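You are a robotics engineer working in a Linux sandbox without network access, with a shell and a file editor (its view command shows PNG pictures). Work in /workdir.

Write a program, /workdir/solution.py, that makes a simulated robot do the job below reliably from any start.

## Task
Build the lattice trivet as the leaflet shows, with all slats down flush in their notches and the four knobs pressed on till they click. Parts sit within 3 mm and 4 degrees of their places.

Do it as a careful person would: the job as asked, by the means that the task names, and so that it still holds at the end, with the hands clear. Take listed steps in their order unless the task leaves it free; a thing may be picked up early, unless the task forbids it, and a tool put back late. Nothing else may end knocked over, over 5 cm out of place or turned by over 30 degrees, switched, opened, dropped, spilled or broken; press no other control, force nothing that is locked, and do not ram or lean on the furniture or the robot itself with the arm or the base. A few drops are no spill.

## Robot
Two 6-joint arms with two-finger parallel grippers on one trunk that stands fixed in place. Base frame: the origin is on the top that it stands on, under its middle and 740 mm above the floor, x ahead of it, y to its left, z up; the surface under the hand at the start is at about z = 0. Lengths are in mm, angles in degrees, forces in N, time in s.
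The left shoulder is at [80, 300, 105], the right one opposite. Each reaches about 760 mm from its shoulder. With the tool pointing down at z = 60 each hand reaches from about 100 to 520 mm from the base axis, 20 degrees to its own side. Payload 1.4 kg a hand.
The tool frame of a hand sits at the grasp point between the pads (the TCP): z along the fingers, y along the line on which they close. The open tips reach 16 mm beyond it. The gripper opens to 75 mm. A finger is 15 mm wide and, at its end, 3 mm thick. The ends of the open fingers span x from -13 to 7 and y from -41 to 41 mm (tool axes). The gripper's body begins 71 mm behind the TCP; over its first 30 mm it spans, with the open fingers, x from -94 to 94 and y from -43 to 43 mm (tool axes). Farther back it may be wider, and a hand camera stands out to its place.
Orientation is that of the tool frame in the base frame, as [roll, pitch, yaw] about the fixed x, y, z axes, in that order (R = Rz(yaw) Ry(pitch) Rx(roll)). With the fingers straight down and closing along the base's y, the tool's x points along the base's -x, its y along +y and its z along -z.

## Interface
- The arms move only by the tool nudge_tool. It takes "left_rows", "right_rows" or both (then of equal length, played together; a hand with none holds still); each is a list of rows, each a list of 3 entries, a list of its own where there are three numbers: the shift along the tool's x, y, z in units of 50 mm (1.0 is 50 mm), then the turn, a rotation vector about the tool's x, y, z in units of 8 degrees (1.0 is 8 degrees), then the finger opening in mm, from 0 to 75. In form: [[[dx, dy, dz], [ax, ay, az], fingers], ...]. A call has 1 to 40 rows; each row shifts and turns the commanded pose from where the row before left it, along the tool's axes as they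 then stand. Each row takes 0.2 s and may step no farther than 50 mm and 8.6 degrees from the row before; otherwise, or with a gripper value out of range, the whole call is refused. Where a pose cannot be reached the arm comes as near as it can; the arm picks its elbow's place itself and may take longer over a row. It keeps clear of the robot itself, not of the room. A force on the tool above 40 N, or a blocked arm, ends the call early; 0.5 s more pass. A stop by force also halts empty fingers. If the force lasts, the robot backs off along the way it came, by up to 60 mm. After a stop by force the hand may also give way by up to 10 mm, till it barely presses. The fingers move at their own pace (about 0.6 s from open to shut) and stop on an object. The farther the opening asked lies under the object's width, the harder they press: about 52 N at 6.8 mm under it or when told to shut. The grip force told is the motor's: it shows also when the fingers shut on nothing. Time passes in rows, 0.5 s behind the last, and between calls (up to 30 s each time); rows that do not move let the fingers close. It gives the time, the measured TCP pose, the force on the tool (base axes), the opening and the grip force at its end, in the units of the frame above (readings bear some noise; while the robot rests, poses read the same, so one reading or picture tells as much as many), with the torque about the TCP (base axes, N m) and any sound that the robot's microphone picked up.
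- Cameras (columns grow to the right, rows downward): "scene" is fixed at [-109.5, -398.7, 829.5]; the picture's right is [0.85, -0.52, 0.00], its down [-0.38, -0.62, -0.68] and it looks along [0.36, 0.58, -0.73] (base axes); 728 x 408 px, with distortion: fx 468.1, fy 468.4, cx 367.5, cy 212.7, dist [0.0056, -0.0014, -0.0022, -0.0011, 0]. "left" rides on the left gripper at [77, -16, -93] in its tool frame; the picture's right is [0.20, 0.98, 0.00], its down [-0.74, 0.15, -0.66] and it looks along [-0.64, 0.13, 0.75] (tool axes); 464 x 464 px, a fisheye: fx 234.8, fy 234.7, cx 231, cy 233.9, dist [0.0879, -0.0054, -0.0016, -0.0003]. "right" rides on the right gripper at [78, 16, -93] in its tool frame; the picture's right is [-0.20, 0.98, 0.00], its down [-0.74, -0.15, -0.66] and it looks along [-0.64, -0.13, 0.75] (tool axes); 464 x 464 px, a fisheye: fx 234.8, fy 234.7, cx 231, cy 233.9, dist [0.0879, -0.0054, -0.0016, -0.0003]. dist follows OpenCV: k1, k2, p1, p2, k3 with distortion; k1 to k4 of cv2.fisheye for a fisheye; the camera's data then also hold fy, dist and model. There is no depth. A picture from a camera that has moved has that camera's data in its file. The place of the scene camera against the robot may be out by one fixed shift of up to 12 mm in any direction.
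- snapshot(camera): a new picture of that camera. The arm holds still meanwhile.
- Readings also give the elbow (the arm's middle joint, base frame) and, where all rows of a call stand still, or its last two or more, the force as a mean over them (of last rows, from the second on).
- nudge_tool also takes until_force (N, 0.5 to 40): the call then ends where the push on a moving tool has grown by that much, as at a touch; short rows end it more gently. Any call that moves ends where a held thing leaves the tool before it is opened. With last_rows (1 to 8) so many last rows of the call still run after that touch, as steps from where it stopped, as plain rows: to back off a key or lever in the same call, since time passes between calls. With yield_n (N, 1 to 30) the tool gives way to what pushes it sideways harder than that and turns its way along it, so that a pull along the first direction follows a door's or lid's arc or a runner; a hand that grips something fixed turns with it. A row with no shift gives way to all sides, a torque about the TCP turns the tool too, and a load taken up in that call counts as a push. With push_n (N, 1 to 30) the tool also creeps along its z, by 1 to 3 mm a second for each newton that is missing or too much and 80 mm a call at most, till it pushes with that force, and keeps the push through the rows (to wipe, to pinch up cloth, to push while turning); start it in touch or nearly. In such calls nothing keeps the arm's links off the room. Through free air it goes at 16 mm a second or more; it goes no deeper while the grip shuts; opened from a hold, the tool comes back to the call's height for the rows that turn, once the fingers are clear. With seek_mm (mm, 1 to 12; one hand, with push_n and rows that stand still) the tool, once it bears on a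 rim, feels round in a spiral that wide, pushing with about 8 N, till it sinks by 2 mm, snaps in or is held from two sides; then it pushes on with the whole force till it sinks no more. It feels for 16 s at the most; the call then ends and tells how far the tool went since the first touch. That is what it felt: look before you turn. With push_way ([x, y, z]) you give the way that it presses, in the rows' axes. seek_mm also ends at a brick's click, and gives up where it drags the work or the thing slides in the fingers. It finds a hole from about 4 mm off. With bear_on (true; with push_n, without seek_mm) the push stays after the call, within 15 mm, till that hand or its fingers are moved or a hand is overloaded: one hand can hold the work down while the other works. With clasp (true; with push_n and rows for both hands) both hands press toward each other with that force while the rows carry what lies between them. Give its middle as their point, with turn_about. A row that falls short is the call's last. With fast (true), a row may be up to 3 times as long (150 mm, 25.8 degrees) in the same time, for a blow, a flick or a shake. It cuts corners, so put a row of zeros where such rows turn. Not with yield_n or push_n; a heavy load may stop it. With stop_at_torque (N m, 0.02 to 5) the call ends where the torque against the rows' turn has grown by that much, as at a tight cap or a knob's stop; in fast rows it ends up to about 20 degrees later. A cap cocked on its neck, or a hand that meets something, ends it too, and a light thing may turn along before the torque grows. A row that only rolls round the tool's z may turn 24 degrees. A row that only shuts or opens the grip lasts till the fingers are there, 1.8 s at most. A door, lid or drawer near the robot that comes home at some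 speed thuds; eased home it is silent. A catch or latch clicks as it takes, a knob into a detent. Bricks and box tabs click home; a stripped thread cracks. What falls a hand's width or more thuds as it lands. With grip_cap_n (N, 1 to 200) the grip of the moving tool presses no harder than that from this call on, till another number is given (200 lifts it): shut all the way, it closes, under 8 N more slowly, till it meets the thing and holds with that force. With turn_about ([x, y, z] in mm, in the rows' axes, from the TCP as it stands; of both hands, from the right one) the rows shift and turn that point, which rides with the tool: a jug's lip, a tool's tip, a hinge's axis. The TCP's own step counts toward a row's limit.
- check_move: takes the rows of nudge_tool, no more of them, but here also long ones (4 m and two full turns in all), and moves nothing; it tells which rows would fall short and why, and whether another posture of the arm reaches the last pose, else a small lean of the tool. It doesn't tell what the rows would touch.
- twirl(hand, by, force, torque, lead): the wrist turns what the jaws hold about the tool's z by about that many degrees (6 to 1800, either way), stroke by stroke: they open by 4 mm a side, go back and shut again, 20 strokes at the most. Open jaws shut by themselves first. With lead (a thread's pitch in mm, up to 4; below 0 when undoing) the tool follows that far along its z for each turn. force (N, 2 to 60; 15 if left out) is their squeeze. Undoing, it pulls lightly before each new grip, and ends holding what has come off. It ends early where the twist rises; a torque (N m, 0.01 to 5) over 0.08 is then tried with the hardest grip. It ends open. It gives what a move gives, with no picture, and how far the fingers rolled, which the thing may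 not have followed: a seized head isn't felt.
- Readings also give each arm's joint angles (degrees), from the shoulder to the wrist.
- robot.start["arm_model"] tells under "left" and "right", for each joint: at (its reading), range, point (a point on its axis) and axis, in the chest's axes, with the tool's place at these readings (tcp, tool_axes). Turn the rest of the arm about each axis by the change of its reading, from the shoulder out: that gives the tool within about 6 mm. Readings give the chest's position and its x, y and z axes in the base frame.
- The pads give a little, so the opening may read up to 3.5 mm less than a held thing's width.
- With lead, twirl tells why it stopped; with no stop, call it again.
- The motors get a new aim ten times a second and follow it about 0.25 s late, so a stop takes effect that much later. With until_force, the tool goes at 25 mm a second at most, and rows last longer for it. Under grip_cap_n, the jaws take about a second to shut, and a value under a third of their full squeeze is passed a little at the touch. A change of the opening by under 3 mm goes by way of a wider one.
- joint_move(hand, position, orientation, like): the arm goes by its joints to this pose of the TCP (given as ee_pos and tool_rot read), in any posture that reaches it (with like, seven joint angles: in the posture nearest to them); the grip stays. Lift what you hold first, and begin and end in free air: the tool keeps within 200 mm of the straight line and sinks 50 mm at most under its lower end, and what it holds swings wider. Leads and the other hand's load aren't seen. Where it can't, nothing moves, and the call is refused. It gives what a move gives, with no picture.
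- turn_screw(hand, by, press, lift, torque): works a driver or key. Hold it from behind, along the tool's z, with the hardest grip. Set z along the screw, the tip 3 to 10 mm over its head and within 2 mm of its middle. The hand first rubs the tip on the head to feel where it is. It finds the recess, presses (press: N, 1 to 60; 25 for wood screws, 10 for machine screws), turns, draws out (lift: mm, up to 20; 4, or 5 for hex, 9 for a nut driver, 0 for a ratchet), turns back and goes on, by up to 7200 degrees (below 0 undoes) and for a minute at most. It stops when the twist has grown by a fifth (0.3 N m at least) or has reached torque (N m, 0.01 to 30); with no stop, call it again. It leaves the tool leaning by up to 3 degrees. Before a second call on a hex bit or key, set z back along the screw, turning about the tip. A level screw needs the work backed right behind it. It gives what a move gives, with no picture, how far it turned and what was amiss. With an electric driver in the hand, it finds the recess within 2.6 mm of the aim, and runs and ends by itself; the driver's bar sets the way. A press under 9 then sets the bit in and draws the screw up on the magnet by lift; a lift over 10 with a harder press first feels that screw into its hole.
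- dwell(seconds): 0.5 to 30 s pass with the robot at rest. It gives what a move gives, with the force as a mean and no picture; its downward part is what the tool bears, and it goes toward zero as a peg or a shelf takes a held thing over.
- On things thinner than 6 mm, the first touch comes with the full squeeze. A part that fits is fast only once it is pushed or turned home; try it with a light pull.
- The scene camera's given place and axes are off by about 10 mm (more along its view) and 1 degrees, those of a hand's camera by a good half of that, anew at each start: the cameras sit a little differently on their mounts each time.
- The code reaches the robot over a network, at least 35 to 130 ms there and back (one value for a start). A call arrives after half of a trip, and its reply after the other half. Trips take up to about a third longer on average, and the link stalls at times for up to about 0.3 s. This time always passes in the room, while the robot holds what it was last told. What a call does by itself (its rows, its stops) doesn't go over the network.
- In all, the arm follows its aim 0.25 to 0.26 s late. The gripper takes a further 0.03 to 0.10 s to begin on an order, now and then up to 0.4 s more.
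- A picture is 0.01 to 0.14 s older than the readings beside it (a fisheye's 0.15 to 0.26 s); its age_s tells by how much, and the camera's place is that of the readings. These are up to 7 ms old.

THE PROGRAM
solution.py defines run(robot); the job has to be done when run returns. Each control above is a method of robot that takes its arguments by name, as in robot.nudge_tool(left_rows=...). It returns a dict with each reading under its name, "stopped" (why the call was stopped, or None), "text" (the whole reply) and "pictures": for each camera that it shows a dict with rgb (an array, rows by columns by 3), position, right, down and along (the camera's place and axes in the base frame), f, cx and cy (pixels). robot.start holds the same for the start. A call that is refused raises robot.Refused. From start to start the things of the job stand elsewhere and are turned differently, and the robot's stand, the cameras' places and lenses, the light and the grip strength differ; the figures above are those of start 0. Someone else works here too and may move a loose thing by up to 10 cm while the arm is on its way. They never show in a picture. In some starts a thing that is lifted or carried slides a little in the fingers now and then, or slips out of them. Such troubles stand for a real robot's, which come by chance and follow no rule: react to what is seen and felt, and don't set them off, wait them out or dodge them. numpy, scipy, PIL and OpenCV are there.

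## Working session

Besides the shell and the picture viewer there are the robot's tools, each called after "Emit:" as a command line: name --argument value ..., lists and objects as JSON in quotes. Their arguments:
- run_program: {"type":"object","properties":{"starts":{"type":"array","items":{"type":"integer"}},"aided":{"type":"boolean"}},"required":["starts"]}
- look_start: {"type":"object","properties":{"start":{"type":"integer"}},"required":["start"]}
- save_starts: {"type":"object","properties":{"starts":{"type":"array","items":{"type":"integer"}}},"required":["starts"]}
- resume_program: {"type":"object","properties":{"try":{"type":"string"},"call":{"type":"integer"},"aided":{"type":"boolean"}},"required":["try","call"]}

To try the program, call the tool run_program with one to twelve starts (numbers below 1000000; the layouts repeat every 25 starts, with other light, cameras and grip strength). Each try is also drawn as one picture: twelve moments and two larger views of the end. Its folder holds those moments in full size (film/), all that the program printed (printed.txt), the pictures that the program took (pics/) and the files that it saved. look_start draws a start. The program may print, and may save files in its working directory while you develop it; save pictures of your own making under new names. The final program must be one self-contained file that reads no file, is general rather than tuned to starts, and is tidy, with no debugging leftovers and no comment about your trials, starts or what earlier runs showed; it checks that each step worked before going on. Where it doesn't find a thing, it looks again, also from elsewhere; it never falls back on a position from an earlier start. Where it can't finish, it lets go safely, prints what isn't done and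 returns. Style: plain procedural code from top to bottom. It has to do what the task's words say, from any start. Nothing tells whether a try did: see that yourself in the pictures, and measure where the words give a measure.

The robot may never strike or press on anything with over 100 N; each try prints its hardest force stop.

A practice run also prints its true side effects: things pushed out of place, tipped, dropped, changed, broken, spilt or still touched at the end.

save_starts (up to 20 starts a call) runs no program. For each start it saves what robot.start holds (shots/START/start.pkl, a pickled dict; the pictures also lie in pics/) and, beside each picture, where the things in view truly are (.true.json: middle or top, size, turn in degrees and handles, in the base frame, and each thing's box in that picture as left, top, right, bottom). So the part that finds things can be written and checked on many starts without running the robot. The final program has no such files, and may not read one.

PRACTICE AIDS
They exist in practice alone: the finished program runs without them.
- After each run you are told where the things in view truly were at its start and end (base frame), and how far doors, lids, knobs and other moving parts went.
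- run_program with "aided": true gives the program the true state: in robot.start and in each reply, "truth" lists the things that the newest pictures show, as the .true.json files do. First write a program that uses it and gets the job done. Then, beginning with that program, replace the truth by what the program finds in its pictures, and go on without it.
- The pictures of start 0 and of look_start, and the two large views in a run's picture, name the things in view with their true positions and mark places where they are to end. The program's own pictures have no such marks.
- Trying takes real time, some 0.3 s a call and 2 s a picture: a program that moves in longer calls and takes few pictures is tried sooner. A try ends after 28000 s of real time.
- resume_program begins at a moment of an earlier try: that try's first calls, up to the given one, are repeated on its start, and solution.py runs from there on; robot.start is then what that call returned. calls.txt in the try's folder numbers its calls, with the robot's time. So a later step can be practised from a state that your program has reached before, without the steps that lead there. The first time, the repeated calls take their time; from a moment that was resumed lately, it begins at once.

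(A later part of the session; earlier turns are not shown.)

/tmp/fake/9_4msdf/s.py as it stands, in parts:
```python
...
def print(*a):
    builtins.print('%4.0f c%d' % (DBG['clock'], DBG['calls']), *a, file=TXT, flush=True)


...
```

View /workdir/runs/041_start3013/film.png

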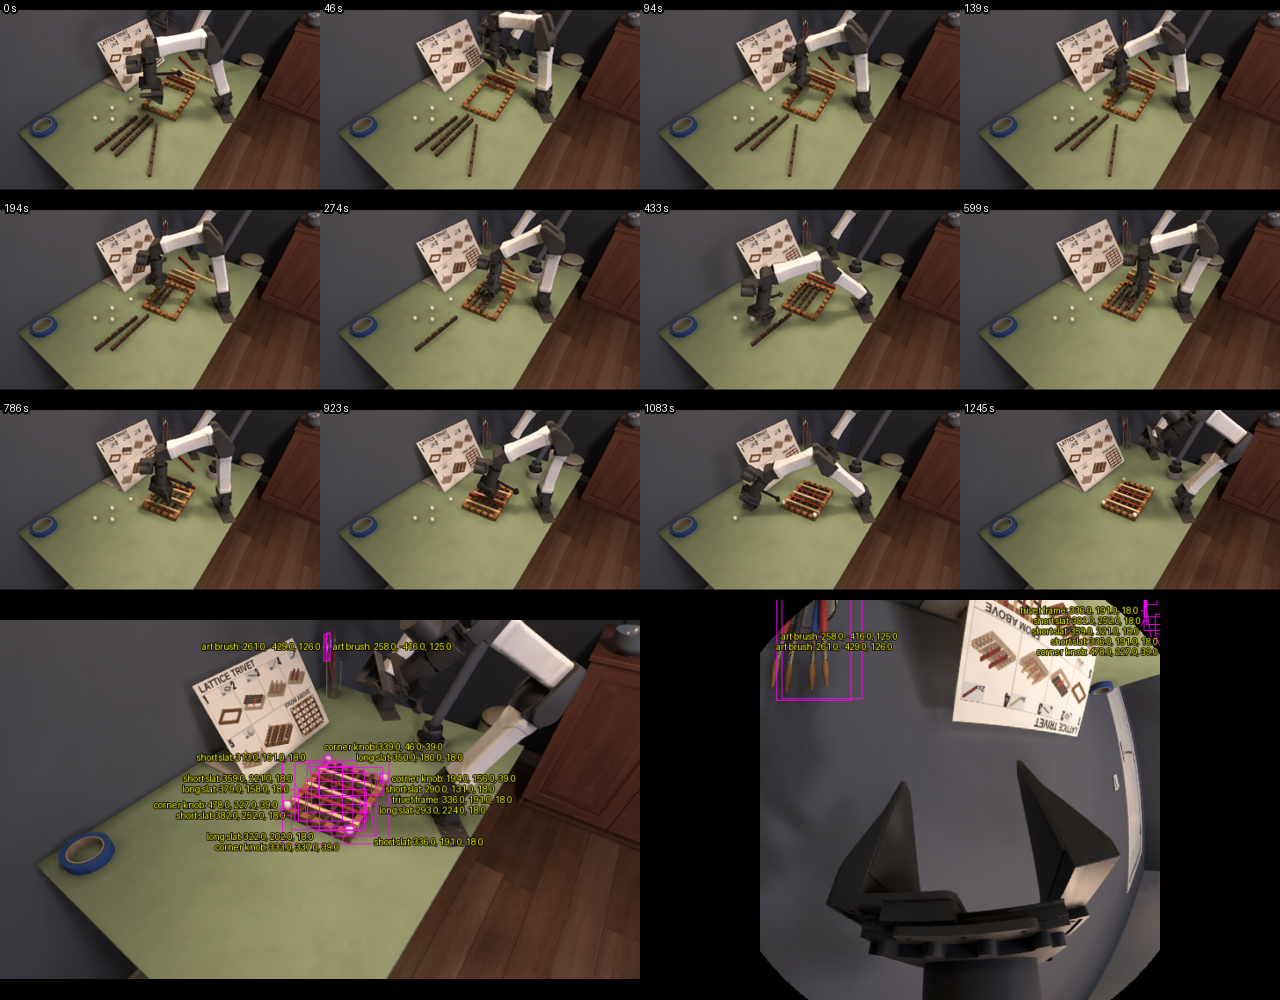

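View /workdir/dev/a.png

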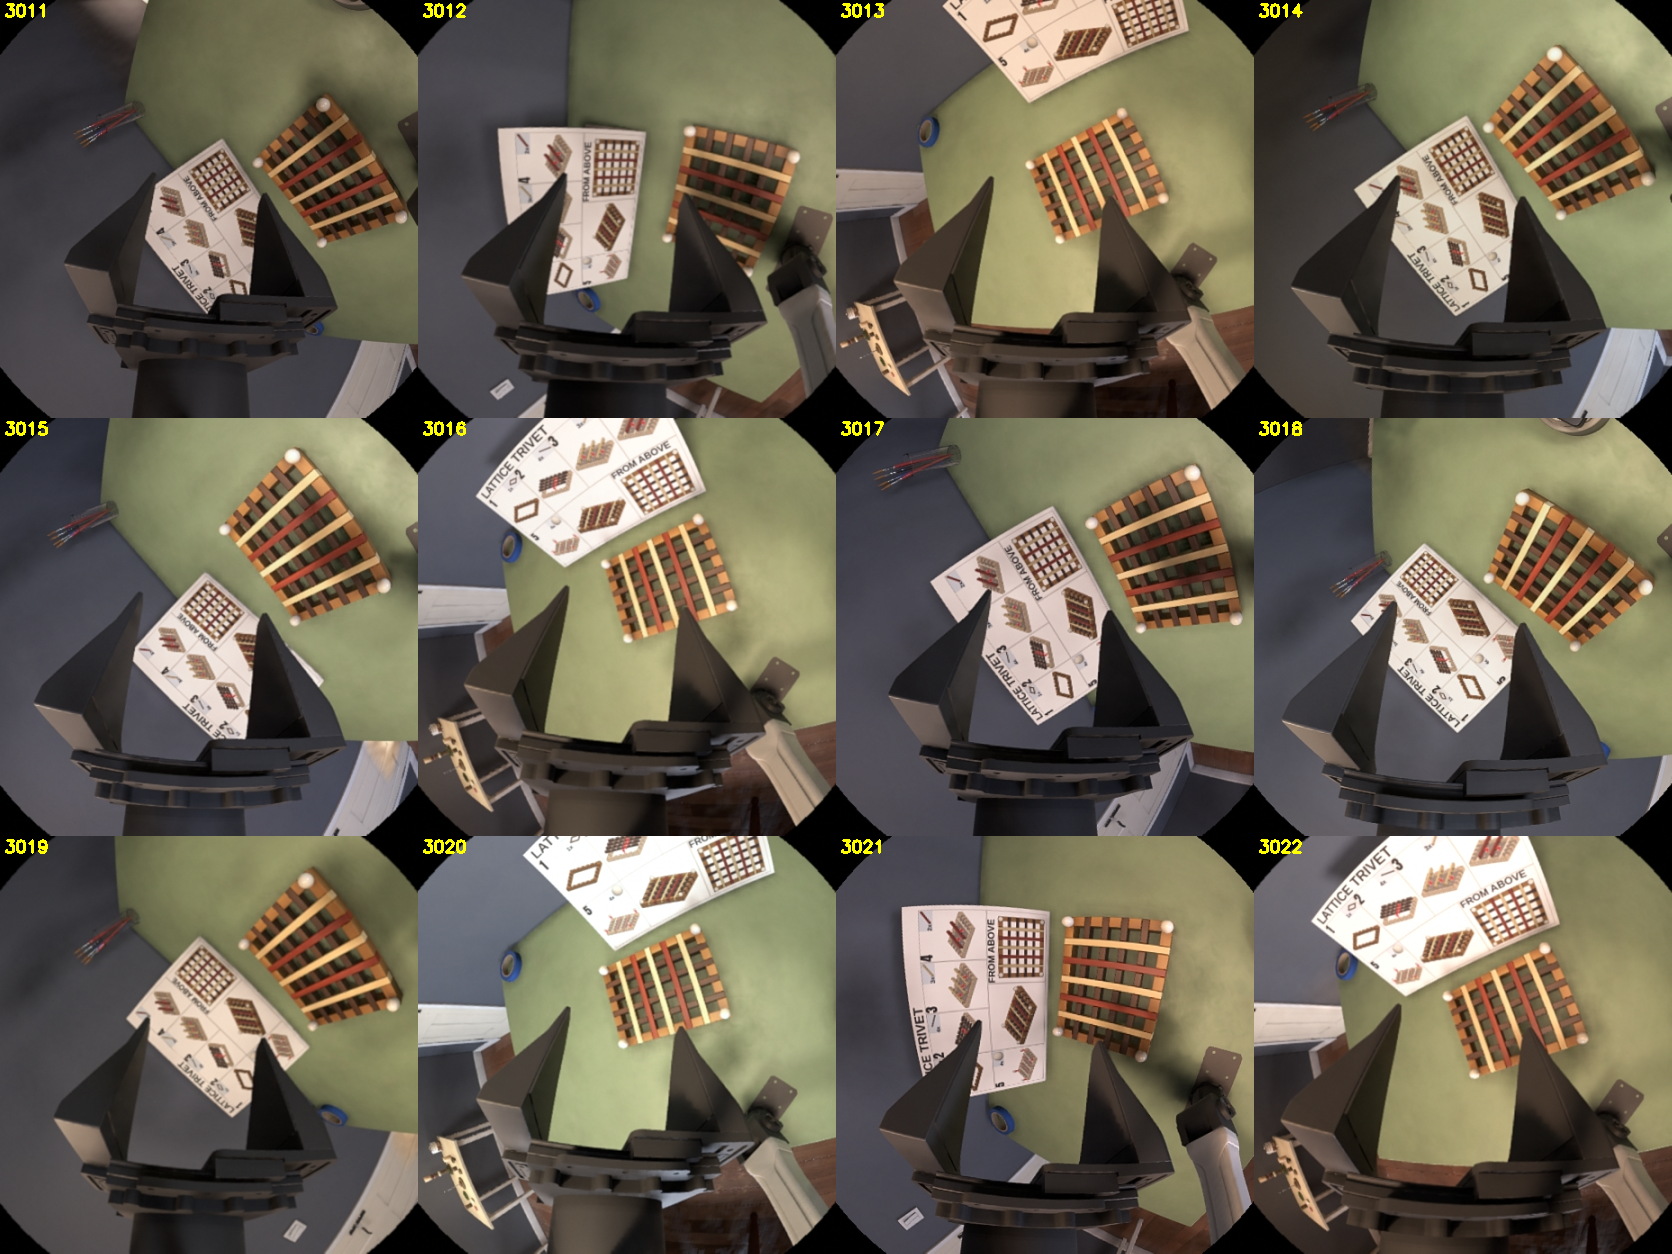

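```bash
cd /workdir && sed -n 1462,1484p solution.py; grep -n -i "click" solution.py; echo ---; grep -n -E "open\(|truth|pickle|imwrite|imread|\.save\(|np\.load" solution.py; echo ---; cmp solution.py runs/041_start3013/solution.py && echo same; for f in runs/04[01]_start30*/printed.txt; do echo "$f: $(tr '\n' '|' < $f)"; done
```

```text
        raise Trouble('the fingers closed to %.1f mm' % arm['width'])


def lift(cell, arm):
    rise(cell, arm)
    if arm['load']['kind'] != 'knob' and holding(arm):
        with suppress(Trouble):
            right_load(arm)


def take(cell, plan):
    """Closes in on the loose part under the hand and lifts it."""
    arm, kind, roll, grip = plan['arm'], plan['part']['kind'], plan['part']['roll'], plan['grip']
    upright = grip[2, 2] < -.9
    T = feel_table(arm, plan['pose'], grip) if kind == 'knob' and upright else raised(plan['pose'], plan['part']['height'])
    move(arm, [raised(T, 26) @ grip])
    part = measure(snapshot(arm), kind, T, 3, {roll, -roll % 360})
    if part is None or norm(gap(part['pose'], plan['pose'])[:2]) > 20:
        raise Trouble('the %s part has gone' % kind)
    grasp(arm, part, grip)
    cell['parts'] = [other for other in cell['parts'] if other is not plan['part']]
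    paint(cell, kind, part['pose'], False)
    lift(cell, arm)
117:           'known': False, 'tours': 0, 'opening': 75, 'load': None, 'clicked': False, 'sent to': [], 'unlucky': []}
219:    arm['clicked'] |= any(sound in str(reply.get('heard')) for sound in ('snap', 'click'))
1444:    """Brings the tool closer to pose T, above all in height: fingertips that jut out keep a knob from clicking home."""
1697:    """Lowers the held knob and, if it meets its pin well, presses ever harder till it clicks.
1706:            if not arm['clicked']:
1710:    if not arm['clicked'] and miss[2] > PIN_HEIGHT - 2:
1715:    """Sets the held knob on its pin. It is fast once it has clicked, or if a light pull does not take it off again."""
1719:        arm['clicked'] = False
1724:        if arm['clicked']:
---
---
same
runs/040_start3000/printed.txt: The trivet is built.|
runs/040_start3001/printed.txt: The trivet is built.|
runs/040_start3002/printed.txt: red part: the fingers closed to 0.1 mm|The trivet is built.|
runs/040_start3003/printed.txt: The trivet is built.|
runs/040_start3004/printed.txt: long part: the move was cut short: stopped in row 11 (left hand): the held thing left the tool; the commanded pose is now the measured one|The trivet is built.|
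runs/040_start3005/printed.txt: The trivet is built.|
runs/040_start3006/printed.txt: The trivet is built.|
runs/040_start3007/printed.txt: The trivet is built.|
runs/040_start3008/printed.txt: long part: the move was cut short: stopped in row 9 (left hand): the held thing left the tool; the commanded pose is now the measured one|pale part: the move was cut short: stopped in row 12 (left hand): the held thing left the tool; the commanded pose is now the measured one|pale part: the move was cut short: out of reach|The trivet is built.|
runs/040_start3009/printed.txt: The trivet is built.|
runs/040_start3010/printed.txt: long part: the long part has gone|long part: no long part is in sight and within reach|long part: there is no free way|The trivet is built.|
runs/040_start3024/printed.txt: The trivet is built.|
runs/041_start3011/printed.txt: The trivet is built.|
runs/041_start3012/printed.txt: red part: the red part has gone|The trivet is built.|
runs/041_start3013/printed.txt: long part: the long slat does not go into its notches|long part: the long part has gone|long part: the long slat does not go into its notches|The trivet is built.|
runs/041_start3014/printed.txt: knob part: the move was cut short: out of reach|The trivet is built.|
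runs/041_start3015/printed.txt: pale part: the pale part has gone|pale part: no pale part is in sight and within reach|The trivet is built.|
runs/041_start3016/printed.txt: The trivet is built.|
runs/041_start3017/printed.txt: long part: the long part has gone|The trivet is built.|
runs/041_start3018/printed.txt: The trivet is built.|
runs/041_start3019/printed.txt: The trivet is built.|
runs/041_start3020/printed.txt: The trivet is built.|
runs/041_start3021/printed.txt: The trivet is built.|
runs/041_start3022/printed.txt: The trivet is built.|
```

```bash
cd /workdir && cat > /tmp/chk.py <<'E'
import numpy as np
D={
3011:((249,229,-87),[(303,232),(267,231),(231,229),(195,226)],[(244,305),(251,191),(253,154),(246,267),(249,230)],[(164,111),(346,121),(333,348),(152,338)]),
3012:((231,226,-94),[(285,222),(249,224),(213,227),(177,230)],[(237,302),(229,188),(226,150),(234,264),(231,226)],[(132,119),(330,333),(149,346),(314,106)]),
3013:((336,191,-127),[(350,180),(379,158),(322,202),(293,224)],[(382,252),(313,161),(290,131),(359,221),(336,191)],[(194,156),(478,227),(339,46),(333,337)]),
3014:((244,172,-88),[(298,174),(190,170),(226,171),(262,173)],[(247,96),(243,210),(241,248),(245,134),(244,172)],[(331,289),(149,283),(157,55),(339,61)]),
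3015:((242,129,-94),[(296,126),(260,128),(224,130),(188,132)],[(247,205),(240,91),(237,53),(244,167),(242,129)],[(340,237),(326,9),(144,21),(159,248)]),
3016:((365,181,-133),[(378,169),(405,144),(352,193),(325,218)],[(417,237),(339,153),(314,125),(391,209),(365,181)],[(221,159),(355,35),(509,203),(376,326)]),
3017:((242,228,-90),[(296,228),(188,228),(224,228),(260,228)],[(243,152),(242,266),(242,304),(242,190),(242,228)],[(151,342),(333,343),(334,115),(152,114)]),
3018:((245,127,-86),[(299,132),(263,129),(191,123),(227,126)],[(251,51),(242,165),(239,203),(248,89),(246,127)],[(327,248),(146,234),(164,7),(345,21)]),
3019:((272,173,-95),[(325,168),(289,171),(254,175),(218,178)],[(272,173),(268,135),(265,97),(275,211),(278,249)],[(353,52),(372,279),(191,294),(171,67)]),
3020:((386,160,-135),[(424,122),(399,148),(374,173),(348,199)],[(440,214),(359,134),(333,107),(413,187),(386,160)],[(241,144),(370,15),(531,177),(403,305)]),
3021:((296,125,-92),[(242,127),(350,123),(314,124),(278,125)],[(299,201),(295,87),(294,49),(297,163),(296,125)],[(391,236),(209,242),(201,14),(383,8)]),
3022:((345,200,-130),[(386,165),(331,212),(359,188),(304,235)],[(394,258),(320,171),(296,142),(370,229),(345,200)],[(202,172),(349,346),(488,228),(341,54)]),
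}
T=[[(0,v) for v in(-54,-18,18,54)],[(u,0) for u in(-76,-38,0,38,76)],[(a*114,b*91) for a in(-1,1) for b in(-1,1)]]
for s,(f,*G) in D.items():
    a=np.radians(f[2]);R=np.array([[np.cos(a),np.sin(a)],[-np.sin(a),np.cos(a)]]);o=[]
    for g,t in zip(G,T):
        p=(np.array(g)-f[:2])@R.T;d=np.linalg.norm(p[:,None]-np.array(t)[None],axis=2)
        o.append((round(float(d.min(1).max()),1),len(set(d.argmin(1)))))
    print(s,o)
E
python3 /tmp/chk.py
```

```text
3011 [(1.1, 4), (1.0, 5), (1.1, 4)]
3012 [(0.7, 4), (0.7, 5), (0.8, 4)]
3013 [(0.5, 4), (0.7, 5), (1.5, 4)]
3014 [(0.4, 4), (0.4, 5), (0.3, 4)]
3015 [(0.8, 4), (0.7, 5), (1.2, 4)]
3016 [(0.5, 4), (0.9, 5), (1.3, 4)]
3017 [(0.0, 4), (1.0, 5), (1.4, 4)]
3018 [(1.2, 4), (1.0, 5), (1.9, 4)]
3019 [(1.0, 4), (0.7, 5), (0.7, 4)]
3020 [(0.8, 4), (1.0, 5), (0.7, 4)]
3021 [(0.6, 4), (0.7, 5), (0.3, 4)]
3022 [(0.5, 4), (0.6, 5), (0.8, 4)]
```

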